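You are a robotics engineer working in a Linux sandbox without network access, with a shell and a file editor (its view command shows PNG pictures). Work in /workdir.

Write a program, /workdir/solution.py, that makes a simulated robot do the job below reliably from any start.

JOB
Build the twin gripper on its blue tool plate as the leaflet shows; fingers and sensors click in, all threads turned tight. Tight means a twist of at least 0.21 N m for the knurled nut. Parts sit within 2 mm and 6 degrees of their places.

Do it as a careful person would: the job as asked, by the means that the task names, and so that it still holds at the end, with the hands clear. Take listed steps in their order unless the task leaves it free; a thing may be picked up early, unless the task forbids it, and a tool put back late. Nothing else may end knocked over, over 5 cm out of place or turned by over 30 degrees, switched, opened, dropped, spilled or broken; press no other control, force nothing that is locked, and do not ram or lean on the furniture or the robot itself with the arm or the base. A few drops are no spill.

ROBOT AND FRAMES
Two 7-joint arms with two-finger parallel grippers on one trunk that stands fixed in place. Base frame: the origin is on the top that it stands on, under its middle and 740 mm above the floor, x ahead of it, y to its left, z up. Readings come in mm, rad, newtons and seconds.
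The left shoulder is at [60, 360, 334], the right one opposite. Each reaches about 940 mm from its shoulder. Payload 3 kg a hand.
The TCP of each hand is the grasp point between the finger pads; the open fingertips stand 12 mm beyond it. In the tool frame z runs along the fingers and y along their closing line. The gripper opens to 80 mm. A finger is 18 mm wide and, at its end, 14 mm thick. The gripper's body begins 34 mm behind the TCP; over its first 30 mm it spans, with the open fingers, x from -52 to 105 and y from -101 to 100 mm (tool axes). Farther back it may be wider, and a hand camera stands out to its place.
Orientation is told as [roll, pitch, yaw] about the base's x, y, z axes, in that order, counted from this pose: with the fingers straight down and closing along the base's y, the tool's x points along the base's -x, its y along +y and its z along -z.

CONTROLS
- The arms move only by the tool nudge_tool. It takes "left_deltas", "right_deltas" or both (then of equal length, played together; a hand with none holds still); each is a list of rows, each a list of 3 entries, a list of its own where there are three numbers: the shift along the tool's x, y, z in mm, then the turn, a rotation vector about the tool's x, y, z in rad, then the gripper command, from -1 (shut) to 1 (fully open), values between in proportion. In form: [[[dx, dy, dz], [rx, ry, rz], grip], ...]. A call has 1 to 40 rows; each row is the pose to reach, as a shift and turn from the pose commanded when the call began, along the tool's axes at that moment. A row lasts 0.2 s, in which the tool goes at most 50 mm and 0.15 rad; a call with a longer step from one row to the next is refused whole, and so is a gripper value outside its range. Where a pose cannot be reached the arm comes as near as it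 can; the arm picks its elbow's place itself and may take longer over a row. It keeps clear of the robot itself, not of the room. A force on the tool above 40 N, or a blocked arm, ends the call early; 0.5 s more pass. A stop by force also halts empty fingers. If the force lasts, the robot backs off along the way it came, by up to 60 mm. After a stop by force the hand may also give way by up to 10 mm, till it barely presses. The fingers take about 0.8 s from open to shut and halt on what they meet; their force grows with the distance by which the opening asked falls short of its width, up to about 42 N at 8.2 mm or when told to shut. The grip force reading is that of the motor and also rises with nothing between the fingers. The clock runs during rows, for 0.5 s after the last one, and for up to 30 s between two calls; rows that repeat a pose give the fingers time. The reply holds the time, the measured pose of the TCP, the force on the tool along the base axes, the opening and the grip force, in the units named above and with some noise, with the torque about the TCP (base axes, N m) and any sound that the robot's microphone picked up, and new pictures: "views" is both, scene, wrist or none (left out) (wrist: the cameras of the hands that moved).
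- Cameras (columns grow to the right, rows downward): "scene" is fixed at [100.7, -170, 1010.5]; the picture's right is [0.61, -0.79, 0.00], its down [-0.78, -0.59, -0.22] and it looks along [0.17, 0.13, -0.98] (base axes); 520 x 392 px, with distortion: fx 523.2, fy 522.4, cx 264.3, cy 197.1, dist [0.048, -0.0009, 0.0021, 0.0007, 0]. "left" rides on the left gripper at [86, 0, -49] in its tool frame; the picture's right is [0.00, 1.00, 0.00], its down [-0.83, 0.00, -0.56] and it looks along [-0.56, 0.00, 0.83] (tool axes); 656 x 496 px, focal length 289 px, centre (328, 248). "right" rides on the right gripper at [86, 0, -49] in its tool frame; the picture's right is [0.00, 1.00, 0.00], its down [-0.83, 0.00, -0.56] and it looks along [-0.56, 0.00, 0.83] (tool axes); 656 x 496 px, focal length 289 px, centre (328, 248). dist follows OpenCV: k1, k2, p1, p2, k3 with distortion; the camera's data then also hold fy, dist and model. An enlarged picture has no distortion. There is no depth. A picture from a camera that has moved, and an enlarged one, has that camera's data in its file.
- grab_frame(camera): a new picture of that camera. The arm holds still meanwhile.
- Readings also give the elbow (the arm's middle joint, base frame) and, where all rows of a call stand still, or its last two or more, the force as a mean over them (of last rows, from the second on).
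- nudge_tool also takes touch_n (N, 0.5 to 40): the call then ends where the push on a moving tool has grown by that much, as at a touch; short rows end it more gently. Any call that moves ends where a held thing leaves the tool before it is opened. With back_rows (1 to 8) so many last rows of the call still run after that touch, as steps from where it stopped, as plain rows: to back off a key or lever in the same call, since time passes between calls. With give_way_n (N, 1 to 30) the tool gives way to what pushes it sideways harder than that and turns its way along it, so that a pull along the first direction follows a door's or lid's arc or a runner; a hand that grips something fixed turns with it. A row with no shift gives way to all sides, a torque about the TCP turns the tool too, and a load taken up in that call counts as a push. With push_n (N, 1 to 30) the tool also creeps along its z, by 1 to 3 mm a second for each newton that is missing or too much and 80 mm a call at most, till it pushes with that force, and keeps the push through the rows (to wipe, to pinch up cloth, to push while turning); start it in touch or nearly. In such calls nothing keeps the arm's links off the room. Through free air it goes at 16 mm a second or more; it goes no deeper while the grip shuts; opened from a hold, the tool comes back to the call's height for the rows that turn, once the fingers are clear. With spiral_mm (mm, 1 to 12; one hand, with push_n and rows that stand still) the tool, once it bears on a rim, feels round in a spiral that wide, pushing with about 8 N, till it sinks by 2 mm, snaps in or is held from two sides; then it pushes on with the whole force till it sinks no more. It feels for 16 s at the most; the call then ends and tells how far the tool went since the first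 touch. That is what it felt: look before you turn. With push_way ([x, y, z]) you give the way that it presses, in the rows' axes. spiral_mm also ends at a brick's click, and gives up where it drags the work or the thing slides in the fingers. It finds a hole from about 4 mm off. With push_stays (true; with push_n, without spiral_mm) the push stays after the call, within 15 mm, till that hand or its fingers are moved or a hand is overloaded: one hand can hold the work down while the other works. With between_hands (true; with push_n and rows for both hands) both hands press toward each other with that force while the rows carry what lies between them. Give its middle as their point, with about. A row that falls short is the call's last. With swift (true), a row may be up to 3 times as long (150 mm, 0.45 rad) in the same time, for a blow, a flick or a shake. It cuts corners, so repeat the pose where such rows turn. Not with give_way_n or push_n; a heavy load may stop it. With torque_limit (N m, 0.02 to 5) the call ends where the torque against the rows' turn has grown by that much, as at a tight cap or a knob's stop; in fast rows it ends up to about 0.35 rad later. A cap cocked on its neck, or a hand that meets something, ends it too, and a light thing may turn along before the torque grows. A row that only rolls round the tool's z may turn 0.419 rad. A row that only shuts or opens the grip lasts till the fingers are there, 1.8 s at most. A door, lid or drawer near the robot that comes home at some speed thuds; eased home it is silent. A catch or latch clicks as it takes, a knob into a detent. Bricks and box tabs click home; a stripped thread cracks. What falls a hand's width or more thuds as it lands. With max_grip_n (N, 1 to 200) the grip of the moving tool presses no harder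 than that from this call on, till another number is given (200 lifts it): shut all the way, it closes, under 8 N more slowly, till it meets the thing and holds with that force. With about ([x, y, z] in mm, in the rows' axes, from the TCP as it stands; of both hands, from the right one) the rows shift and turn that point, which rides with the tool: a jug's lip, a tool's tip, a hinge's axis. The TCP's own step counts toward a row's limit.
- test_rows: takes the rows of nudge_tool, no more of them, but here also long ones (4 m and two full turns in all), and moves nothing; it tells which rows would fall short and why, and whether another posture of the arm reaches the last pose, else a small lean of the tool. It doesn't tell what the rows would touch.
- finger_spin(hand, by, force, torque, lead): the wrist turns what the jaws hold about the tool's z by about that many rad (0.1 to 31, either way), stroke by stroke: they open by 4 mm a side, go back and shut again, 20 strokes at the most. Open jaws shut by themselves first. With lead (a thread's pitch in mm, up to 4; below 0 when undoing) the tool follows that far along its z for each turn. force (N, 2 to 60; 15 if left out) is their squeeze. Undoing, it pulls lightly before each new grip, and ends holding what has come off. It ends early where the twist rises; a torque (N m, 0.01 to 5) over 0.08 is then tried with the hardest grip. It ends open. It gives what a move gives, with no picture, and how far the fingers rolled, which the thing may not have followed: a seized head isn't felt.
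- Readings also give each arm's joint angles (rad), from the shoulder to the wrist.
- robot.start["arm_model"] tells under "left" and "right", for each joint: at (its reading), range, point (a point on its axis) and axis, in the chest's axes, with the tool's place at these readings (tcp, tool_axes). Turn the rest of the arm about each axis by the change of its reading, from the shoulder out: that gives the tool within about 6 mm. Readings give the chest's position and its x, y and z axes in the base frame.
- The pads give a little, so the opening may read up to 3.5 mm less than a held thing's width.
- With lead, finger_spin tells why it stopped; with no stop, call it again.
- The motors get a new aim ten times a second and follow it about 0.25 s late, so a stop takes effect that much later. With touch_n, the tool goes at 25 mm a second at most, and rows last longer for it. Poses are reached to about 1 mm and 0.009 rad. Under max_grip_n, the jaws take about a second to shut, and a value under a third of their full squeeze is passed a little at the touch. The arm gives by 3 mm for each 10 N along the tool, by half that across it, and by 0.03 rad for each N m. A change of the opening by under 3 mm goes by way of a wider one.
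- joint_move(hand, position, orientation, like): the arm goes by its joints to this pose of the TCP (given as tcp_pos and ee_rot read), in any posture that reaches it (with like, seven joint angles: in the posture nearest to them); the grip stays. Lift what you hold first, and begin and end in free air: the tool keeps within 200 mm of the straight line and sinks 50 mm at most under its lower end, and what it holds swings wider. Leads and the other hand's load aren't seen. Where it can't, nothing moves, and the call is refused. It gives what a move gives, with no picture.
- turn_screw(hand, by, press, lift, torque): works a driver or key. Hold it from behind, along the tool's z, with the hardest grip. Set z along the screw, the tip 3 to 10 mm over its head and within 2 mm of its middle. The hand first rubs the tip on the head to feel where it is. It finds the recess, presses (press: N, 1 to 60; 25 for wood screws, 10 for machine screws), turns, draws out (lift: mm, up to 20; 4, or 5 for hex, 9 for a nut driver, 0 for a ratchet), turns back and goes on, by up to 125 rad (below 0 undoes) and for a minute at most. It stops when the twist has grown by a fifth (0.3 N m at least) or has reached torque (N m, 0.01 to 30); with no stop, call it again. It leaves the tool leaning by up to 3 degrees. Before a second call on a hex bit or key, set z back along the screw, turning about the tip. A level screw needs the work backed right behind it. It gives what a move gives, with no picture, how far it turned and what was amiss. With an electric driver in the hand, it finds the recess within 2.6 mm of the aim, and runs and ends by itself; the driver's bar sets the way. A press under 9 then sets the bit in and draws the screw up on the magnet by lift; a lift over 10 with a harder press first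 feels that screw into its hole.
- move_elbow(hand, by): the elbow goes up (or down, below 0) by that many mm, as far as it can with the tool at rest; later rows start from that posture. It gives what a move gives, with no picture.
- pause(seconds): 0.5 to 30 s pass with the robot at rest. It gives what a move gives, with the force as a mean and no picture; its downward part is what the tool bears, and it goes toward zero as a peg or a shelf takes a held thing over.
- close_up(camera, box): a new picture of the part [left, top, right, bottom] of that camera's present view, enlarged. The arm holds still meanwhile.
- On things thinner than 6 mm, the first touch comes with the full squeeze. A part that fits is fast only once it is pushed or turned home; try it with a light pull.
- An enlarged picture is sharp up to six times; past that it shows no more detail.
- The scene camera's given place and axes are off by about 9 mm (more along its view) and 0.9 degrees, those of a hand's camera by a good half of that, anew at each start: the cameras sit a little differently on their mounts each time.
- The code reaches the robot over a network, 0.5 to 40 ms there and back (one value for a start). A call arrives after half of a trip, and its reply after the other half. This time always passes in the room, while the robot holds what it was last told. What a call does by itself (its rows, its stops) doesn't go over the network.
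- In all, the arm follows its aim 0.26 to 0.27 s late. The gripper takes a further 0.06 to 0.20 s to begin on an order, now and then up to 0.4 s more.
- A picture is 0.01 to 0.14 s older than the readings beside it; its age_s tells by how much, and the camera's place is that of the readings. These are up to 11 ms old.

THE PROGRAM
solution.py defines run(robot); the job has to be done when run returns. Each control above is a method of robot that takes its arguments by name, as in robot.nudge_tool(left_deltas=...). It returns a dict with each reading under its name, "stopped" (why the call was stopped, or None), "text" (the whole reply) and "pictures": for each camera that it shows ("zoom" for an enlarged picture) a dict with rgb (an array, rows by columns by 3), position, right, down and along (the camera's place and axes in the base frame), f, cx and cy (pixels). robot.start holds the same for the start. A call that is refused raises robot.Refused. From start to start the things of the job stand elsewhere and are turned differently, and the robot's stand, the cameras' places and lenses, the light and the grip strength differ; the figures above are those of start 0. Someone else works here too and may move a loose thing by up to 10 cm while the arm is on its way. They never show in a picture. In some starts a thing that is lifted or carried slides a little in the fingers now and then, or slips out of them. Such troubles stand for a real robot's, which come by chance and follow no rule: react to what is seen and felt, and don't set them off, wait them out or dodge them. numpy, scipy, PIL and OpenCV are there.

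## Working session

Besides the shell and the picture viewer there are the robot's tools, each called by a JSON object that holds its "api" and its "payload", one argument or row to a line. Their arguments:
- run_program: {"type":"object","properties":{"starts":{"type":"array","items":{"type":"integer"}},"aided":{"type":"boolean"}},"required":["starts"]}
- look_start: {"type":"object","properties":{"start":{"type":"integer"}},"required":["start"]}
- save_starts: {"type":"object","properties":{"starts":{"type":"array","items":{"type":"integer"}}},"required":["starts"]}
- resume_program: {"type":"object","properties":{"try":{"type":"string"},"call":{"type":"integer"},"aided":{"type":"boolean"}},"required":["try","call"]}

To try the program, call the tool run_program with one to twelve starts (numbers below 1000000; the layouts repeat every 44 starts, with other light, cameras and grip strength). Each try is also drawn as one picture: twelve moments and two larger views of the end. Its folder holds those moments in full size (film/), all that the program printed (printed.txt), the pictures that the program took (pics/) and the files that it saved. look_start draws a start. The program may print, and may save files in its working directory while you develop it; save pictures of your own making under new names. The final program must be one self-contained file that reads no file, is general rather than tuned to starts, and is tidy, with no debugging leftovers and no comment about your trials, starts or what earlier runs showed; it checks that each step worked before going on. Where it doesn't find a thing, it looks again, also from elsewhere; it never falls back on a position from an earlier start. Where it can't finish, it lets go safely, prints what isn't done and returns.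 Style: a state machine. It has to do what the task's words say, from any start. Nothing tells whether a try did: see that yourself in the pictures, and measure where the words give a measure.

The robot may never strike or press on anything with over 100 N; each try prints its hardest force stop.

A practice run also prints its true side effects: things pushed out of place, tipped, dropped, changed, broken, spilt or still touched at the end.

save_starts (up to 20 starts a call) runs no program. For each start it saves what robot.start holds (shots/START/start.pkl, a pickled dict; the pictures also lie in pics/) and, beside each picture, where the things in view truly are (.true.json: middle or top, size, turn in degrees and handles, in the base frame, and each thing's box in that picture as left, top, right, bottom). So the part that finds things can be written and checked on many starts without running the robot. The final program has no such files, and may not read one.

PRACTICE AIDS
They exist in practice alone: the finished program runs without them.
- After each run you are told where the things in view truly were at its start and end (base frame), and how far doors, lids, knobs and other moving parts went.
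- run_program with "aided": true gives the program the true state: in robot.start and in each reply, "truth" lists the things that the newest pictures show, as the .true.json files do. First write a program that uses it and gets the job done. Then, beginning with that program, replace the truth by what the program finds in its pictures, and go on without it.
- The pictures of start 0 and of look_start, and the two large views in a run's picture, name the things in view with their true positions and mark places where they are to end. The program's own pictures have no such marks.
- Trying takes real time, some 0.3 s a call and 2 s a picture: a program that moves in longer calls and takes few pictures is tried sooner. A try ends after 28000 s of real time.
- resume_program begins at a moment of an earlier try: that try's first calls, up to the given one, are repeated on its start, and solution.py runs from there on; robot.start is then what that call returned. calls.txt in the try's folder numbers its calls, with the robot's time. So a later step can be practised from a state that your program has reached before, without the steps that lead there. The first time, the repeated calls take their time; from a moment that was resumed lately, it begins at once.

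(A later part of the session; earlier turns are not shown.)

```bash
cd /workdir && cat src/f_search.py src/g_scene.py
```

```text
# ---------------------------------------------------------------- finding things

@dataclass(eq=False)
class Thing:
    kind: Kind
    pose: np.ndarray
    rating: float = 0.0

    @property
    def middle(self):
        return carry(self.pose, [self.kind.middle])[0]

    @property
    def points(self):
        return carry(self.pose, self.kind.points)

    def overlaps(self, other):
        if np.linalg.norm(self.middle - other.middle) > self.kind.radius + other.kind.radius:
            return False
        small, large = sorted((self, other), key=lambda thing: thing.kind.radius)
        return large.kind.holds(carry(inverse(large.pose), small.points), 0.3).mean() > 0.12


def rate(kind, pose, views, others=()):
    """How well the pictures bear out a thing at a pose: about 0.8 if it is there, None if it is hidden."""
    edges = np.concatenate([view.edge_support(kind, pose, others) for view in views])
    paints = np.concatenate([view.paint_support(kind, pose, others) for view in views])
    if len(edges) < 20 or len(paints) < 4:
        return None
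    return float(np.sqrt(max(edges.mean(), 0) * paints.mean()))


def refine(thing, views, others=(), freedom=(3, 3, 0, 0, 0, 0.15), reaches=(3, 2, 1.2, 1)):
    """The thing shifted and turned about its middle, within the freedom, to fit the pictures."""
    middle = thing.middle
    free = np.flatnonzero(freedom)

    def model(numbers, _=None):
        six = np.zeros(6)
        six[free] = numbers
        return shift(*middle) @ twist(six) @ shift(*-middle) @ thing.pose

    views = [view for view in views if view.sees(carry(thing.pose, thing.kind.coarse)).any()]
    if not views:
        return Thing(thing.kind, thing.pose)
    pose = model(fit(thing.kind, views, model, np.array(freedom)[free], reaches, others))
    return Thing(thing.kind, pose, rate(thing.kind, pose, views, others) or 0.0)


class Volume:
    """The mean of what several pictures show at each point of a grid above the table."""
    LEVEL = 4.0
    LEVELS = 18
    BORDER = 48  # cells
    FULL = 16    # the whole number that stands for one in the maps

    def __init__(self, views, low, high):
        first, last = (np.array(Relief.cells(np.array(corner))) for corner in (low, high))
        self.window = tuple(slice(a, b) for a, b in zip(first, last))
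        self.places = np.dstack([place[self.window] for place in Relief.places()])
        self.shape = self.places.shape[:2]
        self.views, self.layer = views, functools.cache(self.make_layer)

    def paint(self, name, height):
        inner = slice(self.BORDER, -self.BORDER)
        return self.layer(round(height / self.LEVEL))[PAINTS.index(name), inner, inner] / self.FULL

    def make_layer(self, level):
        """One map for each paint and two for the edges, with a blank border."""
        points = np.dstack([self.places, np.full(self.shape, level * self.LEVEL)])
        total, count = np.zeros(self.shape + (len(PAINTS) + 2,), np.float32), np.zeros(self.shape, np.float32)
        for view in self.views:
            pixels = view.project(points)
            seen = cv2.erode(sample(view.free, pixels), np.ones((3, 3), np.uint8))
            paints, edges = sample(view.paints, pixels) / np.float32(255), edge_field(sample(view.tone, pixels), 0.35)
            total += np.dstack([paints, edges]) * seen[..., None]
            count += seen
        maps = np.moveaxis(np.rint(self.FULL * total / (count[..., None] + 0.2)), -1, 0).astype(np.int16)
        return np.pad(maps, ((0, 0), (self.BORDER,) * 2, (self.BORDER,) * 2))

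    def gather(self, points, channels, weights):
        """For a thing at each place, the weighted sum of the maps at its samples."""
        cells = np.rint(points / (Relief.CELL, Relief.CELL, self.LEVEL)).astype(int)
        cells = np.clip(cells + (self.BORDER, self.BORDER, 0), 0, (2 * self.BORDER, 2 * self.BORDER, self.LEVELS - 1))
        total = np.zeros(self.shape, np.int16)
        for (i, j, level), channel, weight in zip(cells, channels, np.rint(self.FULL * weights).astype(np.int16)):
            if weight:
                total += weight * self.layer(int(level))[channel, i:i + self.shape[0], j:j + self.shape[1]]
        return total / np.float32(self.FULL ** 2)

    def match(self, kind, pose):
        """For each place how well the thing would fit there, as seen from above."""
        eye = carry(inverse(pose), [(0, 0, 3000)])[0]
        edges, patches = kind.visible_edges(eye), kind.visible_patches(eye)
        edges, patches = edges[::len(edges) // 90 + 1], patches[::len(patches) // 50 + 1]
        points, (dx, dy, _) = carry(pose, edges[:, :3]), pose[:3, :3] @ edges[:, 3:].T
        channels = np.repeat([len(PAINTS), len(PAINTS) + 1], len(edges))
        along = self.gather(np.vstack([points, points]), channels, np.r_[dx ** 2 - dy ** 2, -2 * dx * dy])
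        painted = self.gather(carry(pose, patches[:, :3]), patches[:, 6].astype(int), np.ones(len(patches)))
        return np.sqrt(np.maximum(along, 0) * painted / len(edges) / len(patches))

    def candidates(self, kind, rest, count):
        """The likeliest poses for a thing that rests in the given way."""
        upright = kind.rounded and abs(rest[2, 2]) > 0.9
        poses = [turn(yaw * Z) @ rest for yaw in circle(1 if upright else int(np.clip(kind.radius, 16, 60)) // 2 * 2)]
        scores = np.array([self.match(kind, pose) for pose in poses])
        best = scores.max(0)
        peaks = np.argwhere((best == ndimage.maximum_filter(best, 7)) & (best > 0.2))
        peaks = sorted(map(tuple, peaks), key=lambda peak: -best[peak])[:count]
        return [Thing(kind, shift(*self.places[peak]) @ poses[scores[:, peak[0], peak[1]].argmax()], best[peak])
                for peak in peaks]


# ---------------------------------------------------------------- what is on the table

@dataclass(eq=False)
class Slot:
    """Where one part belongs."""
    step: int       # in the leaflet
    kind: Kind
    place: tuple    # of the seated part, in the plate's frame
    depth: float    # how far the part goes in after it reaches the rim
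    filled: bool = False

    def __str__(self):
        return f'the {self.kind.name} on the {"left" if self.place[0] < 0 else "right"}'


def leaflet():
    """The parts in the leaflet's order; the plate's label is at -y."""
    return [Slot(step, kind, (52 * side + x, y, z), depth)
            for step, kind, (x, y, z), depth in (
                (2, BUSH, (0, 12, 3), 9), (3, BODY, (0, 12, 12), 15), (4, NUT, (0, -42, 20), 7),
                (5, SENSOR, (0, 47, 4), 8), (6, VEE, (-12.5, 12, 61), 9), (6, FLAT, (12.5, 12, 61), 9))
            for side in SIDES]


class Scene:
    """The plate with what is fitted to it, the loose parts and the fixtures."""
    AREA = (20, -880), (620, 460)
    FOUND, PLAIN = 0.6, 0.74  # the ratings from which a thing counts as seen, and as plainly seen

    def __init__(self):
        self.slots = leaflet()
        self.plate = None
        self.loose, self.stands = [], []
        self.fixtures = self.headroom()
        self.open_mat = None
        self.last_seen = None  # where something went missing

    @staticmethod
    def headroom(*edge):
        """A relief that covers anything which may stand on the table."""
        relief = Relief.of_room(*edge)
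        x, _ = Relief.places()
        np.maximum(relief.heights, np.where(x > 40, np.clip(1.75 * (x - 470), 125, 270), Relief.NOTHING),
                   out=relief.heights)
        return relief

    @property
    def things(self):
        return [self.plate] + self.loose + self.stands

    def others(self, thing):
        return [other for other in self.things if other is not thing]

    def relief(self, *without):
        relief = Relief(self.fixtures.heights)
        for thing in self.things:
            if thing not in without:
                relief.add(thing.points)
        return relief

    def due(self):
        """The open slots of the leaflet's next step."""
        step = min((slot.step for slot in self.slots if not slot.filled), default=None)
        return [slot for slot in self.slots if slot.step == step and not slot.filled]

    def seat(self, slot):
        return self.plate.pose @ shift(*slot.place)

    def mark(self, slot, filled):
        """Notes a slot's state; the plate's shape takes in the parts on it."""
        slot.filled = filled
        shapes = [shape.moved(np.array(slot.place)) for slot in self.slots if slot.filled for shape in slot.kind.shapes]
        self.plate.kind = Kind(PLATE.name, PLATE.shapes + shapes, step=PLATE.step)

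    def missing(self, kind):
        """How many parts of a kind are still needed but not known."""
        return (sum(slot.kind is kind and not slot.filled for slot in self.slots)
                - sum(thing.kind is kind for thing in self.loose))

    @property
    def complete(self):
        return self.plate.rating > 0 and not any(self.missing(kind) > 0 for kind in PARTS)

    def rough_plate(self, views):
        """The largest blue patch on the table as a pose, or None."""
        volume = Volume(views, *self.AREA)
        blue = ndimage.binary_opening(volume.paint('blue', 12) > 0.4, np.ones((7, 7)))
        labels, count = ndimage.label(ndimage.binary_fill_holes(blue))
        sizes = np.bincount(labels[labels > 0], minlength=count + 1)
        if sizes.max() * Relief.CELL ** 2 < 9000:
            return None
        middle, size, angle = cv2.minAreaRect(volume.places[labels == sizes.argmax()].astype(np.float32))
        return shift(*middle) @ turn(np.radians(angle + 90 * (size[0] < size[1])) * Z)

    def calibrate(self, arm, views, rough):
        """Finds how a hand's camera sits on its mount, and the plate with it; tells whether that worked."""
        results = []
        for start in (rough, rough @ turn(np.pi * Z)):
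            def plate(numbers):
                return start @ twist([*numbers[6:8], 0, 0, 0, numbers[8]])

            def as_seen(numbers, view):
                return view.pose @ inverse(twist(numbers[:6])) @ inverse(view.pose) @ plate(numbers)

            arm.mount = np.eye(4)
            numbers = fit(PLATE, views, as_seen, [6, 6, 12, 0.015, 0.015, 0.015, 8, 8, 0.06],
                          [18, 14, 10, 8, 5, 3, 2, 1.2, 1, 1])
            arm.mount = twist(numbers[:6])
            results.append((Thing(PLATE, plate(numbers), rate(PLATE, plate(numbers), views) or 0.0), arm.mount))
        best, arm.mount = max(results, key=lambda result: result[0].rating)
        if best.rating > self.FOUND:
            self.plate = best
        return best.rating > self.FOUND

    def find_stands(self, volume):
        for kind in (FINGER_STAND, SENSOR_STAND):
            found = [refine(guess, volume.views, self.things) for guess in volume.candidates(kind, kind.rests[0], 4)]
            found = [stand for stand in found if stand.rating > self.FOUND
                     and not any(stand.overlaps(thing) for thing in self.things)]
            self.stands += sorted(found, key=lambda stand: -stand.rating)[:1]

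    def search(self, volume):
        """Looks for the missing parts: plain ones on the table first, then also those on top of something."""
        found = []
        for heights, least in (((0,), self.PLAIN), ((6, 12), self.FOUND)):
            guesses = [guess for kind in PARTS if self.missing(kind) > 0 for height in heights
                       for rest in kind.rests for guess in volume.candidates(kind, shift(z=height) @ rest, 4)]
            found += [refine(guess, volume.views, self.things) for guess in guesses if self.has_room(guess)]
            for thing in sorted(found, key=lambda thing: -thing.rating):
                if thing.rating > least - 0.15 and self.missing(thing.kind) > 0 and self.has_room(thing):
                    thing = self.settle(thing, volume.views)
                    self.loose += [thing] * (thing.rating > least)

    def track(self, views, focus=None, held=()):
        """Checks the things in view; fits the one in focus anew, and forgets those that are gone."""
        for thing in [self.plate] + self.loose:
            others = self.things + list(held)
            corners = carry(thing.pose, thing.kind.coarse)
            near = [view for view in views if view.scale(thing.middle) > 0.7
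                    and view.sees(corners, self.others(thing) + list(held)).mean() > (0.1 if thing is self.plate else 0.6)]
            rating = rate(thing.kind, thing.pose, near, others) if near else None
            if rating is None or (thing is not focus and rating > self.FOUND):
                continue
            seen = refine(thing, near, others)
            if seen.rating < self.PLAIN:
                wider = refine(thing, near, others, (8, 8, 0, 0, 0, 0.2), (12, 8, 5, 3, 2, 1.2, 1))
                seen = wider if wider.rating > seen.rating + 0.03 else seen
            if seen.rating > self.FOUND:
                thing.pose, thing.rating = seen.pose, seen.rating
            elif thing is focus or seen.rating < self.FOUND - 0.15:
                self.lose(thing)

    def lose(self, thing):
        self.last_seen = thing.middle
        if thing is self.plate:
            self.plate.rating = 0.0
        elif thing in self.loose:
            self.loose.remove(thing)

    def find_plate(self, views):
        """Looks for the plate after it has been moved."""
        rough = self.rough_plate(views)
        if rough is not None:
            seen = max((refine(Thing(self.plate.kind, pose), views, (), (10, 10, 0, 0, 0, 0.1), (14, 9, 5, 3, 2, 1.2, 1))
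                        for pose in (rough, rough @ turn(np.pi * Z))), key=lambda thing: thing.rating)
            if seen.rating > self.FOUND:
                self.plate.pose, self.plate.rating = seen.pose, seen.rating

    def has_room(self, thing):
        in_the_open = self.open_mat is None or self.open_mat[Relief.cells(thing.middle)]
        return in_the_open and not any(thing.overlaps(other) for other in self.things)

    def settle(self, thing, views):
        """The thing flat on the table, unless it fits the pictures clearly better raised or leaning."""
        flat = refine(Thing(thing.kind, shift(z=-thing.points[:, 2].min()) @ thing.pose), views, self.things)
        raised = refine(thing, views, self.things, (3, 3, 5, 0.1, 0.1, 0.15), (5, 3, 2, 1.2, 1))
        return raised if raised.rating > flat.rating + 0.04 and raised.points[:, 2].min() > -1.5 else flat

    def map_fixtures(self, volume):
        """Takes what is neither mat nor a known thing for a fixture; those in front are leaning leaflets."""
        x, y = np.moveaxis(volume.places, -1, 0)
        mat = volume.paint('mat', 0)
        known = Relief()
        for thing in self.things:
            known.add(thing.points)
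        edge = y[ndimage.binary_opening(mat > 0.5, np.ones((9, 9)))].min()
        on_table = y > edge
        unknown = (mat < 0.15) & on_table & (x > 150) & (known.widen(4)[volume.window] < 0)
        unknown = ndimage.binary_opening(np.pad(unknown, 11, 'edge'), np.ones((21, 21)))[11:-11, 11:-11]
        behind_front = Relief.CELL * np.cumsum(ndimage.maximum_filter1d(unknown & (x > 440), 21, axis=1), axis=0)
        heights = np.where(unknown, np.where(x > 440, np.minimum(2 * behind_front + 8, 270), 100), Relief.NOTHING)
        self.fixtures = self.headroom(edge)
        self.fixtures.heights[volume.window] = np.maximum(Relief.of_room(edge).heights[volume.window], heights)
        self.open_mat = np.zeros(Relief.SIZE, bool)
        self.open_mat[volume.window] = on_table & ~unknown
```

```bash
cd /workdir && cat src/h_plan.py
```

```text
# ---------------------------------------------------------------- planning

@dataclass(eq=False)
class Grasp:
    pose: np.ndarray  # of the tool, in the part's frame
    width: float
    merit: float

    @property
    def lean(self):
        """The angle between the fingers and the part's axis."""
        return np.arccos(np.clip(-self.pose[2, 2], -1, 1))


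def finger_grips(side):
    return [((4 * side, 0, 31), Y, 16, 1.0), ((4 * side, 0, 44), Y, 16, 0.8), ((4 * side, 0, 42), X, 8, 0.6),
            ((2 * side, 0, 26.5), Z, 53, 0.5)]


GRIPS = {  # a point between the pads, their closing line, the part's width there and a merit
    BUSH: [((0, 0, 15.5), X, 12, 1.0), ((0, 0, 9.5), Z, 19, 0.5)],
    BODY: [((0, 0, 34), Y, 28, 1.0), ((0, 0, 34), X, 46, 0.9), ((0, 0, 29), Z, 58, 0.5)],
    NUT: [((0, 0, 13), X, 28, 1.0), ((0, 0, 8), Z, 16, 0.5)],
    SENSOR: [((0, 0, 42), X, 14, 1.0), ((0, 0, 50), X, 14, 0.8), ((0, 0, 29), Z, 58, 0.5)],
    VEE: finger_grips(1), FLAT: finger_grips(-1)}


@functools.cache
def grasps(kind):
    """The ways to hold a part, from all round each closing line and more or less deep in the fingers."""
    found = []
    for point, axis, width, merit in GRIPS[kind]:
        approach, count = (X, 1 if kind.rounded else 12) if axis is Z else (-Z, 48)
        for sign, angle, (back, share) in itertools.product(
                (1,) if kind.rounded and axis is X else SIDES, circle(count), ((7, 1.0), (9.5, 0.7), (12, 0.3))):
            frame = np.eye(4)
            frame[:3, :3] = np.c_[np.cross(sign * axis, approach), sign * axis, approach]
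            pose = shift(*point) @ frame @ turn(angle * Y) @ shift(z=-back)
            points = carry(inverse(pose), kind.points)
            on_pads = points[(abs(points[:, 0]) < 8) & (abs(points[:, 2] - 2.5) < 8), 1]
            if (min((side * on_pads > width / 2 - 1).sum() for side in SIDES) > 3
                    and not any(box.holds(points, 3).any() for box in HAND)
                    and not any(box.holds(points).any() for box in finger_boxes(width + 0.5))):
                found.append(Grasp(pose, width, merit * share))
    return found


def spins(kind, pose):
    """The poses that are the same as the given one for a part of this kind."""
    return [pose @ turn(angle * Z) for angle in circle(24 if kind.rounded else 1)]


@dataclass(eq=False)
class Pick:
    thing: Thing
    arm: Arm
    grasp: Grasp
    pose: np.ndarray   # the thing's, as the grasp sees it
    opening: float
    hover: np.ndarray  # the arm's posture above it
    merit: float


@dataclass(eq=False)
class Place:
    pose: np.ndarray   # where the part is to be
    hover: np.ndarray
    merit: float
    slot: Slot = None  # none for a place on the table
    stroke: float = 0.0  # how far a nut can be turned there in one go


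class Planner:
    """Decides which part to take next, with which arm and grasp, and where to put it."""
    HOVER = 75.0     # above a part that is to be taken
    OVER_RIM = 25.0  # above the place that a part is carried to
    RELEASE = 7.0    # how far the fingers open to let go
    GOOD = 0.05      # a merit with which no better way is sought

    def __init__(self, scene, arms):
        self.scene, self.arms = scene, arms

    def picks(self, thing, relief, choice):
        """The best way to take a thing for each arm and grasp, the best first."""
        found = {}
        alone = Relief().add(thing.points)
        for width, (gap, share) in itertools.product({grip[2] for grip in GRIPS[thing.kind]}, ((13, 1.0), (8, 0.7))):
            ways = [(grasp, pose) for grasp in choice if grasp.width == width
                    for pose in spins(thing.kind, thing.pose)[::1 if grasp.lean < 0.01 else 2]
                    if self.workable(pose @ grasp.pose, width + gap)]
            tools = np.array([pose @ grasp.pose for grasp, pose in ways]).reshape(-1, 4, 4)
            clear = np.flatnonzero(alone.clearance(carry(tools, hand_points(width + 13)), (2,)) > 1)
            for arm in self.arms:
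                _, hovers, merits = arm.postures(tools[clear], relief, width + gap, self.HOVER)
                for i, hover, merit in zip(clear, hovers, merits):
                    grasp, pose = ways[i]
                    merit *= share * grasp.merit * tools[i, 2, 2] ** 2 * (1 - 0.02 * abs(hover[6] + 0.8))
                    if merit > (found[arm, grasp].merit if (arm, grasp) in found else 0):
                        found[arm, grasp] = Pick(thing, arm, grasp, pose, width + gap, hover, merit)
        return sorted(found.values(), key=lambda pick: -pick.merit)

    @staticmethod
    def workable(tool, opening):
        """Whether the fingers close on the level and the hand stays off the table."""
        if abs(tool[2, 1]) > 0.12 or tool[2, 2] > -0.25:
            return False
        fingers, hand = (min((box.corners @ tool[2, :3]).min() for box in boxes) + tool[2, 3]
                         for boxes in (finger_boxes(opening), HAND))
        return fingers > 1.2 and hand > 4

    def fitting(self, arm, grasp, slot, relief):
        """The best way to put a held part into its slot, or None."""
        poses = np.array(spins(slot.kind, self.scene.seat(slot)))
        low, hovers, merits = arm.postures(poses @ grasp.pose, relief, grasp.width + self.RELEASE,
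                                           slot.depth + self.OVER_RIM)
        strokes = np.zeros(len(poses))
        if slot.kind is NUT:
            merits, strokes = self.strokes(low, merits)
        best = merits.argmax()
        return Place(poses[best], hovers[best], merits[best], slot, strokes[best]) if merits[best] > 0 else None

    @staticmethod
    def strokes(postures, merits):
        """For each of a ring of postures the merit and the angle of a clockwise stroke from there."""
        pitch = 2 * np.pi / len(merits)
        joined = abs(postures - np.roll(postures, 1, axis=0)).max(1) < 1.5 * pitch
        least, best, angles = merits, np.zeros(len(merits)), np.zeros(len(merits))
        for steps in range(1, 7):
            least = np.where(np.roll(joined, steps - 1), np.minimum(least, np.roll(merits, steps)), 0)
            value = least * (steps / 6) ** 0.8
            better = (value > best) & (steps > 1)
            best[better], angles[better] = value[better], steps * pitch
        return best, angles

    def viewpoints(self, arm, target, relief, tilts, ranges, opening):
        """Postures from which a hand's camera looks at a point: each with its merit, its yaw and its range."""
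        ways = list(itertools.product(circle(12), tilts, ranges))
        cameras = [shift(*target) @ turn(yaw * Z) @ DOWN @ turn(-tilt * Y) @ turn(np.pi / 2 * Z) @ shift(z=-length)
                   for yaw, tilt, length in ways]
        joints, _, merits = arm.postures(np.array(cameras) @ inverse(CAMERA), relief, opening)
        return [(merit, posture, yaw, length) for merit, posture, (yaw, _, length) in zip(merits, joints, ways) if merit > 0]

    def spots(self, relief):
        """Free places on the mat, well apart, the roomiest first."""
        x, y = Relief.places()
        free = self.scene.open_mat & (relief.widen(4) < 0)
        room = Relief.CELL * ndimage.distance_transform_edt(free)
        room[(x < 150) | (x > 480) | (np.hypot(x - 60, abs(y) - 360) < 200)] = 0
        spots = []
        while len(spots) < 12 and room.max() > 28:
            best = np.unravel_index(room.argmax(), room.shape)
            spots.append((x[best], y[best], room[best]))
            room[np.hypot(x - x[best], y - y[best]) < 80] = 0
        return spots

    def set_downs(self, arm, grasp, kind, rest, relief, spots):
        """For each spot the best way to set a held part down there, resting as given."""
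        rests = [pose for pose in spins(kind, rest) if self.workable(pose @ grasp.pose, grasp.width + 13)][:1]
        extent = np.linalg.norm(carry(rest, kind.points)[:, :2], axis=1).max()
        places = []
        for pose, (x, y, room) in itertools.product(rests, spots):
            if room > extent + 12:
                poses = np.array([shift(x, y) @ turn(yaw * Z) @ pose for yaw in circle(12)])
                _, hovers, merits = arm.postures(poses @ grasp.pose, relief, grasp.width + 13, self.HOVER)
                best = merits.argmax()
                places.append(Place(poses[best], hovers[best], merits[best] * min(1.0, 0.6 + room / 150)))
        return [place for place in places if place.merit > 0]

    def direct(self, thing, slots, relief):
        """The best way to take a part straight to one of the slots: its merit, a pick and a place."""
        best = 0.0, None, None
        for lean, share in ((0.01, 1.0), (0.8, 0.4))[:1 if thing.kind is NUT else 2]:
            choice = [grasp for grasp in grasps(thing.kind) if grasp.lean <= lean and round(grasp.lean / 0.131) % 2 == 0]
            for pick, slot in itertools.product(self.picks(thing, relief, choice), slots):
                if slot.kind is thing.kind and share * pick.merit > best[0]:
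                    place = self.fitting(pick.arm, pick.grasp, slot, relief)
                    if place and share * pick.merit * place.merit > best[0]:
                        best = share * pick.merit * place.merit, pick, place
            if best[0] > 2 * self.GOOD:
                break
        return best

    def transfers(self, thing, relief, rests):
        """Ways to take a thing and set it down elsewhere, the best first."""
        spots = self.spots(relief)
        for rest in rests:
            options = []
            picks = self.picks(thing, relief, [grasp for grasp in grasps(thing.kind) if any(
                self.workable(pose @ grasp.pose, grasp.width + 13) for pose in spins(thing.kind, rest)[::6])])
            for arm in self.arms:
                useful = [pick for pick in picks if pick.arm is arm]
                options += [(pick.merit * place.merit, pick, place) for pick in useful[:3]
                            for place in self.set_downs(arm, pick.grasp, thing.kind, rest, relief, spots)]
            best = {}
            for option in sorted(options, key=lambda option: -option[0]):
                best.setdefault(tuple(option[2].pose[:2, 3] // 80), option)
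            yield from list(best.values())[:8]

    def indirect(self, thing, slots, relief, stops):
        """The first move of a way to a slot with so many set-downs."""
        if stops == 0:
            return self.direct(thing, slots, relief)
        best = 0.0, None, None
        rests = thing.kind.rests[:1] if stops == 1 else thing.kind.rests
        for merit, pick, place in itertools.islice(self.transfers(thing, relief, rests), 10):
            if merit > best[0]:
                merit *= min(1.0, 2 * self.indirect(Thing(thing.kind, place.pose), slots, relief, stops - 1)[0])
                best = max(best, (merit, pick, place), key=lambda option: option[0])
            if best[0] > 4 * self.GOOD:
                break
        return best

    def place_for(self, arm, pick, place, held):
        """A new place for a part that is already in the fingers: its slot if that works, else the mat."""
        kind, relief = pick.thing.kind, self.scene.relief()
        grasp = Grasp(inverse(held), pick.grasp.width, 1.0)
        options = [self.fitting(arm, grasp, place.slot, relief)] if place.slot else []
        for rest in kind.rests:
            if not any(options):
                options = self.set_downs(arm, grasp, kind, rest, relief, self.spots(relief))
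        return max(filter(None, options), key=lambda option: option.merit, default=None)

    def next_move(self, slots):
        """A pick and a place that bring the job on, or None."""
        parts = [thing for thing in self.scene.loose if any(slot.kind is thing.kind for slot in slots)]
        best = 0.0, None, None
        for stops, share in enumerate((1.0, 0.4, 0.2)):
            for thing in parts:
                merit, pick, place = self.indirect(thing, slots, self.scene.relief(thing), stops)
                best = max(best, (share * merit, pick, place), key=lambda option: option[0])
            if best[0] > share * self.GOOD:
                break
        return best if best[1] else None
```

```bash
cd /workdir && cat src/i_build.py dev_log.py dev_record.py
```

```text
# ---------------------------------------------------------------- the job

class Builder:
    """The state machine: each state is a method that returns the next state."""
    LOOKOUTS = {'left': ((450, 20), (450, 230), (250, 330), (220, 160), (170, 20)),
                'right': ((220, -170), (450, -190), (450, -400), (270, -360), (430, -620), (220, -640))}
    TIGHT = 0.36  # N m
    MOST_TROUBLES, MOST_PICKS, MOST_SEARCHES = 25, 45, 4

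    def __init__(self, robot):
        left, right = self.arms = Arm(robot, 'left'), Arm(robot, 'right')
        left.other, right.other = right, left
        self.scene = Scene()
        self.planner = Planner(self.scene, [])
        self.arm = right
        self.views = []
        self.pick = self.place = None
        self.held = None  # the pose of the held part in the tool frame
        self.troubles = self.picks = self.searches = self.tries = 0

    def run(self):
        state = self.begin
        while state:
            state = self.step(state)

    def step(self, state):
        try:
            return state()
        except Trouble as trouble:
            self.troubles += 1
            print(f'{state.__name__}: {trouble}')
            return self.recover if self.troubles < self.MOST_TROUBLES else self.finish if state != self.finish else None

    # -- helpers

    def use(self, arm, relief):
        """Makes room for an arm by parking the other one."""
        self.arm = arm
        arm.other.park(relief)

    def visit(self, arm, options, relief):
        """Goes to the first of some viewpoints that has a free way; returns that one or None."""
        for option in options[:4]:
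            try:
                arm.travel(option[1], relief)
                return option
            except NoWay:
                continue
        return None

    def overview(self, arms):
        """Pictures of the whole mat from above."""
        views, relief = [], self.scene.headroom()
        offset = 45 * np.array([np.cos(2.4 * self.searches), np.sin(2.4 * self.searches)]) * (self.searches > 0)
        for arm in arms:
            self.use(arm, relief)
            for lookout in self.LOOKOUTS[arm.side]:
                if lookout[1] < -450 and Volume(views, np.subtract(lookout, 50), np.add(lookout, 50)).paint('mat', 0).mean() < 0.15:
                    continue
                options = self.planner.viewpoints(arm, (*(lookout + offset), 0), relief, (0,), (360,), round(arm.width))
                if self.visit(arm, sorted(options, key=lambda option: 0.12 * abs(option[1] - arm.joints).max() - option[0]), relief):
                    views.append(arm.look())
        return views

    def look_round(self, arm, target, count, relief, ranges, span):
        """Pictures of a place from sides that differ as much as the arm allows; each takes in the given span."""
        options = self.planner.viewpoints(arm, target, relief, (0.25, 0.55, 0.85), ranges, round(arm.width))
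        views, yaws = [], []
        for _ in range(count):
            def appeal(option):
                merit, joints, yaw, length = option
                novelty = min([abs(np.sin((yaw - old) / 2)) for old in yaws], default=1.0)
                return min(merit, 0.8) * (novelty + 0.1) * ranges[0] / length - 0.02 * abs(joints - arm.joints).max()

            options.sort(key=appeal, reverse=True)
            option = self.visit(arm, options, relief)
            options = [other for other in (options if option else options[4:]) if other is not option]
            if option:
                yaws.append(option[2])
                views.append(arm.look(target, max(1.0, option[3] * PICTURE[1] / FOCAL / span)))
        return views

    def in_hand(self):
        return [] if self.held is None else [Thing(self.pick.thing.kind, self.arm.pose @ self.held)]

    def holding(self):
        return self.held is not None and self.arm.width > 0.5 * self.pick.grasp.width and self.arm.squeeze > 10

    def check_hold(self):
        if not self.holding():
            raise Trouble(f'the {self.pick.thing.kind.name} is not in the fingers')

    def let_go(self):
        self.held, self.arm.load = None, np.zeros((0, 3))

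    def sight_hold(self, view):
        """Finds how the part sits in the fingers: much as before, unless it has plainly slid."""
        kind, results = self.pick.thing.kind, []
        for spreads, reaches in (((1.5, 0.4, 0.1, 0.004, 0.01, 0.004), (2.5, 1.5, 1, 0.7)),
                                 ((4, 0.4, 4, 0.008, 0.15, 0.008), (8, 5, 3, 2, 1, 0.7))):
            numbers = fit(kind, [view], lambda numbers, _: view.tool @ twist(numbers) @ self.held, spreads, reaches)
            results.append((rate(kind, view.tool @ twist(numbers) @ self.held, [view]) or 0.0, twist(numbers)))
        rating, change = results[int(results[1][0] > results[0][0] + 0.03)]
        self.held = change @ self.held
        self.arm.load = carry(self.held, kind.coarse)
        return rating

    def sight(self):
        """Looks at the held part and at the plate; returns the tool's pose that puts the one into the other."""
        self.check_hold()
        view, plate = self.arm.look(), self.scene.plate
        self.sight_hold(view)
        before = plate.pose
        self.scene.track([view], plate, self.in_hand())
        if plate.rating == 0:
            raise Trouble('the plate is not where it was')
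        seat, self.place.pose = self.place.pose, plate.pose @ inverse(before) @ self.place.pose
        if np.linalg.norm(untwist(inverse(seat) @ self.place.pose) / (12, 12, 12, 1, 1, 0.1)) > 1:
            raise Trouble('the plate has moved')
        return self.place.pose @ inverse(self.held)

    # -- finding the things

    def begin(self):
        for arm in self.arms:
            arm.move(shift(430, np.clip(arm.pose[1, 3], -620, 620), max(arm.pose[2, 3], 340)) @ DOWN, opening=0)
        return self.survey

    def survey(self):
        self.views = self.overview(self.arms)
        return self.calibrate

    def calibrate(self):
        """Finds the plate, and by it how each hand's camera sits."""
        rough, relief = self.scene.rough_plate(self.views), self.scene.headroom()
        for arm in self.arms[::-1] * 2:
            if rough is not None and arm not in self.planner.arms:
                self.use(arm, relief)
                views = self.look_round(arm, carry(rough, [12 * Z])[0], 3, relief, (290, 380, 480), 270)
                if len(views) > 1 and self.scene.calibrate(arm, views + [v for v in self.views if v.arm is arm], rough):
                    self.planner.arms.append(arm)
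        if not self.planner.arms:
            self.searches += 1
            return self.survey if self.searches < self.MOST_SEARCHES else self.finish
        return self.take_stock

    def take_stock(self):
        volume = Volume([view for view in self.views if view.arm in self.planner.arms], *Scene.AREA)
        self.scene.find_stands(volume)
        self.scene.search(volume)
        self.scene.map_fixtures(volume)
        self.views = []
        return self.choose

    def find(self):
        """Looks for what is missing: first round the place where it was, then all over the mat."""
        scene = self.scene
        self.searches += 1
        if self.searches > self.MOST_SEARCHES:
            return self.finish
        if self.searches == 1 and scene.last_seen is not None:
            views = self.look_round(self.arm, scene.last_seen * (1, 1, 0), 3, scene.headroom(), (300, 400), 700)
            area = scene.last_seen[:2] - 240, scene.last_seen[:2] + 240
        else:
            views, area = self.overview(self.planner.arms if self.held is None else [self.arm]), Scene.AREA
        scene.track(views)
        if scene.plate.rating == 0:
            scene.find_plate(views)
        if self.held is None:
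            scene.search(Volume(views, *area))
        return self.choose

    # -- moving a part

    def choose(self):
        scene = self.scene
        if scene.plate.rating == 0 or (self.held is None and not scene.complete):
            return self.find
        self.searches = 0
        if self.held is not None:
            self.place = self.planner.place_for(self.arm, self.pick, self.place, self.held)
            return self.deliver if self.place else self.finish
        if not scene.due():
            return self.inspect
        self.picks += 1
        move = self.planner.next_move(scene.due()) if self.picks <= self.MOST_PICKS else None
        if not move:
            return self.finish
        _, self.pick, self.place = move
        return self.approach

    def approach(self):
        """Goes above the part and looks at it from there."""
        pick, relief = self.pick, self.scene.relief()
        arm, thing = pick.arm, pick.thing
        self.use(arm, relief)
        arm.move(opening=pick.opening)
        arm.travel(pick.hover, relief)
        before = thing.pose
        self.scene.track([arm.look()], thing)
        change = thing.pose @ inverse(before)
        if not self.scene.complete or distance(thing.pose, before) > 6 or abs(change[1, 0]) > 0.2:
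            return self.choose
        pick.pose = change @ pick.pose
        return self.grip

    def grip(self):
        arm, pick = self.arm, self.pick
        goal = pick.pose @ pick.grasp.pose
        arm.move(shift(z=50) @ goal, step=20)
        if not arm.move(goal, step=4, touch_n=6):
            raise Trouble(f'the fingers met something on their way to the {pick.thing.kind.name}')
        arm.move(opening=0, max_grip_n=200)
        self.scene.lose(pick.thing)
        if not -4 < arm.width - pick.grasp.width < 2:
            raise Trouble(f'the fingers did not get the {pick.thing.kind.name}')
        offset = (inverse(arm.pose) @ goal)[:3, 3] * (1, 0, 1)
        self.held = shift(*offset) @ inverse(pick.grasp.pose)
        arm.load = carry(self.held, pick.thing.kind.coarse)
        arm.rise(8, step=4)
        arm.rise(Planner.HOVER - 8, step=20)
        self.tries = 0
        return self.deliver

    def deliver(self):
        self.check_hold()
        self.arm.travel(self.place.hover, self.scene.relief())
        self.check_hold()
        return self.insert if self.place.slot else self.set_down

    def set_down(self):
        """Puts the part on the mat, for another grasp or the other hand."""
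        arm, kind = self.arm, self.pick.thing.kind
        self.sight_hold(arm.look())
        goal = self.place.pose @ inverse(self.held)
        arm.move(shift(z=8) @ goal, step=20)
        self.check_hold()
        arm.move(shift(z=-5) @ goal, step=0.7, touch_n=2.5)
        arm.ease()
        arm.move(opening=self.pick.grasp.width + 13, rest=2)
        thing = Thing(kind, self.place.pose)
        self.let_go()
        self.scene.loose.append(thing)
        arm.rise(Planner.HOVER, step=15)
        self.scene.track([arm.look()], thing)
        return self.choose

    def insert(self):
        """Lines the part up by sight and lowers it till it touches."""
        arm, slot = self.arm, self.place.slot
        if self.tries == 0:
            arm.move(shift(z=slot.depth + 14) @ self.sight(), step=10)
            arm.rise(-8, step=4)
        goal = self.sight()
        if self.tries > 1:
            goal = shift(0.8 * np.cos(2.4 * self.tries), 0.8 * np.sin(2.4 * self.tries)) @ goal
        arm.move(shift(z=slot.depth + 3) @ goal, step=2)
        arm.move(shift(z=-3) @ goal, step=0.8, touch_n=4)
        self.check_hold()
        if slot.kind is NUT:
            return self.screw
        if self.height() < min(slot.depth - 2.5, 7.5):
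            return self.press
        self.tries += 1
        arm.move(shift(z=slot.depth + 6) @ goal, step=4)
        if self.tries > 7:
            raise Trouble(f'{slot} does not go in')
        return self.insert

    def height(self):
        """How far the held part is above its seat."""
        return (self.arm.pose @ self.held - self.place.pose)[2, 3]

    def press(self):
        """Pushes the part home."""
        arm, slot = self.arm, self.place.slot
        arm.rise(-self.height() - 12, step=0.8, touch_n=10 if slot.kind in (BUSH, BODY) else 25)
        return self.release

    def screw(self):
        """Runs the nut down, stroke by stroke."""
        arm, stroke = self.arm, self.place.stroke
        start = self.place.pose @ inverse(self.held)
        for _ in range(int(50 / stroke)):
            if not arm.move(arm.aim @ turn(stroke * Z), roll=0.25, push_n=6, torque_limit=0.15):
                return self.tighten
            arm.ease()
            arm.move(opening=self.pick.grasp.width + 6)
            arm.move(start, roll=0.4)
            arm.move(opening=0)
        raise Trouble('the nut does not run down')

    def tighten(self):
        arm = self.arm
        start = self.place.pose @ inverse(self.held)
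        for _ in range(3):
            arm.ease()
            arm.move(opening=self.pick.grasp.width + 6)
            arm.move(start, roll=0.4)
            arm.move(opening=0)
            arm.move(push_n=20, rest=5)
            arm.move(arm.aim @ turn(self.place.stroke * Z), roll=0.03, push_n=20, torque_limit=self.TIGHT)
        return self.release

    def release(self):
        """Lets go, and looks whether the part sits in its place."""
        arm, slot, scene = self.arm, self.place.slot, self.scene
        arm.ease()
        arm.move(opening=self.pick.grasp.width + Planner.RELEASE, rest=1)
        self.let_go()
        arm.rise(55, step=15)
        view = arm.look()
        scene.track([view], scene.plate, [Thing(slot.kind, scene.seat(slot))])
        seen = refine(Thing(slot.kind, scene.seat(slot)), [view], scene.things, (0.1, 0.1, 4, 0, 0, 0), (6, 4, 2, 1, 0.7))
        if seen.rating > Scene.FOUND and seen.pose[2, 3] < slot.place[2] + 1.5:
            scene.mark(slot, True)
        elif seen.rating > Scene.FOUND:
            scene.loose.append(seen)
        else:
            scene.last_seen = seen.middle
        return self.choose

    # -- ends

    def recover(self):
        """After trouble: rises clear, with the part if it is still in the fingers."""
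        arm = self.arm
        arm.pause()
        if self.held is not None and not self.holding():
            self.scene.last_seen = arm.pose[:3, 3]
            self.let_go()
        if self.held is None and arm.squeeze > 10 and arm.width > 2:
            arm.move(opening=arm.width + 10)
        if arm.pose[2, 3] < 130:
            arm.move(shift(z=130 - arm.pose[2, 3]) @ arm.pose, step=15)
        self.tries = 0
        return self.choose if self.scene.open_mat is not None else self.survey

    def inspect(self):
        return self.finish

    def finish(self):
        for slot in self.scene.slots:
            if not slot.filled:
                print(f'not done: {slot}')
        for arm in (self.arm, self.arm.other):
            arm.park(self.scene.relief() if self.scene.plate else self.scene.fixtures)
        return None


def run(robot):
    Builder(robot).run()


LOG = open('log.txt', 'w')
def note(*a): print(*a, file=LOG, flush=True)
def sixs(p): v = untwist(p); return f'{v[:3]} {np.degrees(v[3:]).round(1)}'

def run(robot):
    robot = Recorder(robot)
    b = Builder(robot)
    t00 = time.time()
    truth = {}
    def watch():
        for t in robot.last.get('truth') or []: pass
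    step0 = b.step
    def step(state):
        robot.tag = state.__name__; t0 = time.time()
        note(f'== {state.__name__} call {len(robot.log)} t={robot.last["t"]:.0f} real={t0-t00:.0f}')
        nxt = step0(state)
        if state.__name__ == 'choose' and nxt == b.approach:
            p, q = b.pick, b.place
            note(f'   PLAN {p.arm.side} {p.thing.kind.name} at {p.thing.middle.round()} lean {np.degrees(p.grasp.lean):.0f} w{p.grasp.width} open {p.opening} m{p.merit:.2f} q{p.hover} -> {q.slot or q.pose[:2,3].round()} m{q.merit:.2f} stroke {np.degrees(q.stroke):.0f}')
        if state.__name__ == 'take_stock':
            S = b.scene
            note('   stock', [(t.kind.name, round(t.rating, 2)) for t in S.things])
            pickle.dump(dict(start={k: v for k, v in robot.start.items() if k != 'pictures'}, things=[(t.kind.name, t.pose) for t in S.things], heights=S.fixtures.heights, open_mat=S.open_mat), open('scene.pkl', 'wb'))
        if state.__name__ == 'calibrate':
            robot.mounts = {a.side: a.mount for a in b.planner.arms}
            pickle.dump(robot.mounts, open('mounts.pkl', 'wb'))
            note('   mounts', [(a.side, sixs(a.mount)) for a in b.planner.arms])
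        return nxt
    b.step = step
    move0 = Arm.move
    def move(arm, goal=None, opening=None, **kw):
        ok = move0(arm, goal, opening, **kw)
        if robot.tag in ('insert', 'press', 'screw', 'tighten', 'release', 'set_down', 'grip'):
            rel = ''
            if b.held is not None and b.place: rel = 'part-place ' + str(((arm.pose @ b.held) - b.place.pose)[:3, 3])
            snd = [l for l in arm.text.split('\n') if 'sound' in l or 'heard' in l or 'click' in l or 'thud' in l]
            note(f'   mv#{len(robot.log)-1}', {k: v for k, v in kw.items() if k in ('touch_n', 'push_n', 'torque_limit')} or '', f'z{arm.pose[2,3]:.1f}', rel, 'F', arm.force.round(1), f'Mz{arm.moment[2]:.2f} w{arm.width:.1f} j7 {arm.joints[6]:.2f}', (arm.stopped or '')[:28], *snd)
        return ok
    Arm.move = move
    fit0 = globals()['fit']
    def fit(kind, views, model, spreads, reaches, others=()):
        x = fit0(kind, views, model, spreads, reaches, others)
        if robot.tag in ('insert', 'release', 'set_down', 'approach'):
            note(f'      fit {kind.name} {x * np.where(np.array(spreads) < 0.21, 57.3, 1) if len(x) != 6 else np.r_[x[:3], x[3:] * 57.3]} r={rate(kind, model(x, views[0]), views, others) or 0:.2f}')
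        return x
    globals()['fit'] = fit
    lose0 = Scene.lose
    def lose(s, thing):
        if robot.tag != 'grip': note('   LOST', thing.kind.name, thing.middle.round())
        lose0(s, thing)
    Scene.lose = lose
    import builtins
    def say(*a, **k):
        if 'file' not in k: note('   !!', *a)
        builtins.print(*a, **k)
    globals()['print'] = say
    try:
        b.run()
    except Exception:
        note(traceback.format_exc()); print(traceback.format_exc()[-300:])
    robot.save()
    print(f'filled {sum(s.filled for s in b.scene.slots)} picks {b.picks} t={robot.last["t"]:.0f} real={time.time()-t00:.0f}')


# ---------------------------------------------------------------- development only
import pickle, time, traceback
np.set_printoptions(suppress=True, precision=2, linewidth=200)


class Recorder:
    def __init__(self, robot):
        self.robot, self.start, self.Refused, self.log = robot, robot.start, robot.Refused, []
        self.last = dict(robot.start)
        self.log.append(('start', {}, self.pack(robot.start), ''))
        self.tag = ''

    def pack(self, reply):
        out = dict(reply)
        out['pictures'] = {k: {**p, 'rgb': cv2.imencode('.png', p['rgb'])[1].tobytes()} for k, p in (reply.get('pictures') or {}).items()}
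        return out

    def __getattr__(self, name):
        def call(**kw):
            try:
                reply = getattr(self.robot, name)(**kw)
            except self.Refused as x:
                self.log.append((name, kw, str(x), self.tag))
                raise
            self.log.append((name, kw, self.pack(reply), self.tag))
            self.last.update(reply)
            return reply
        return call

    def save(self):
        pickle.dump(self.log, open('log.pkl', 'wb'))
```

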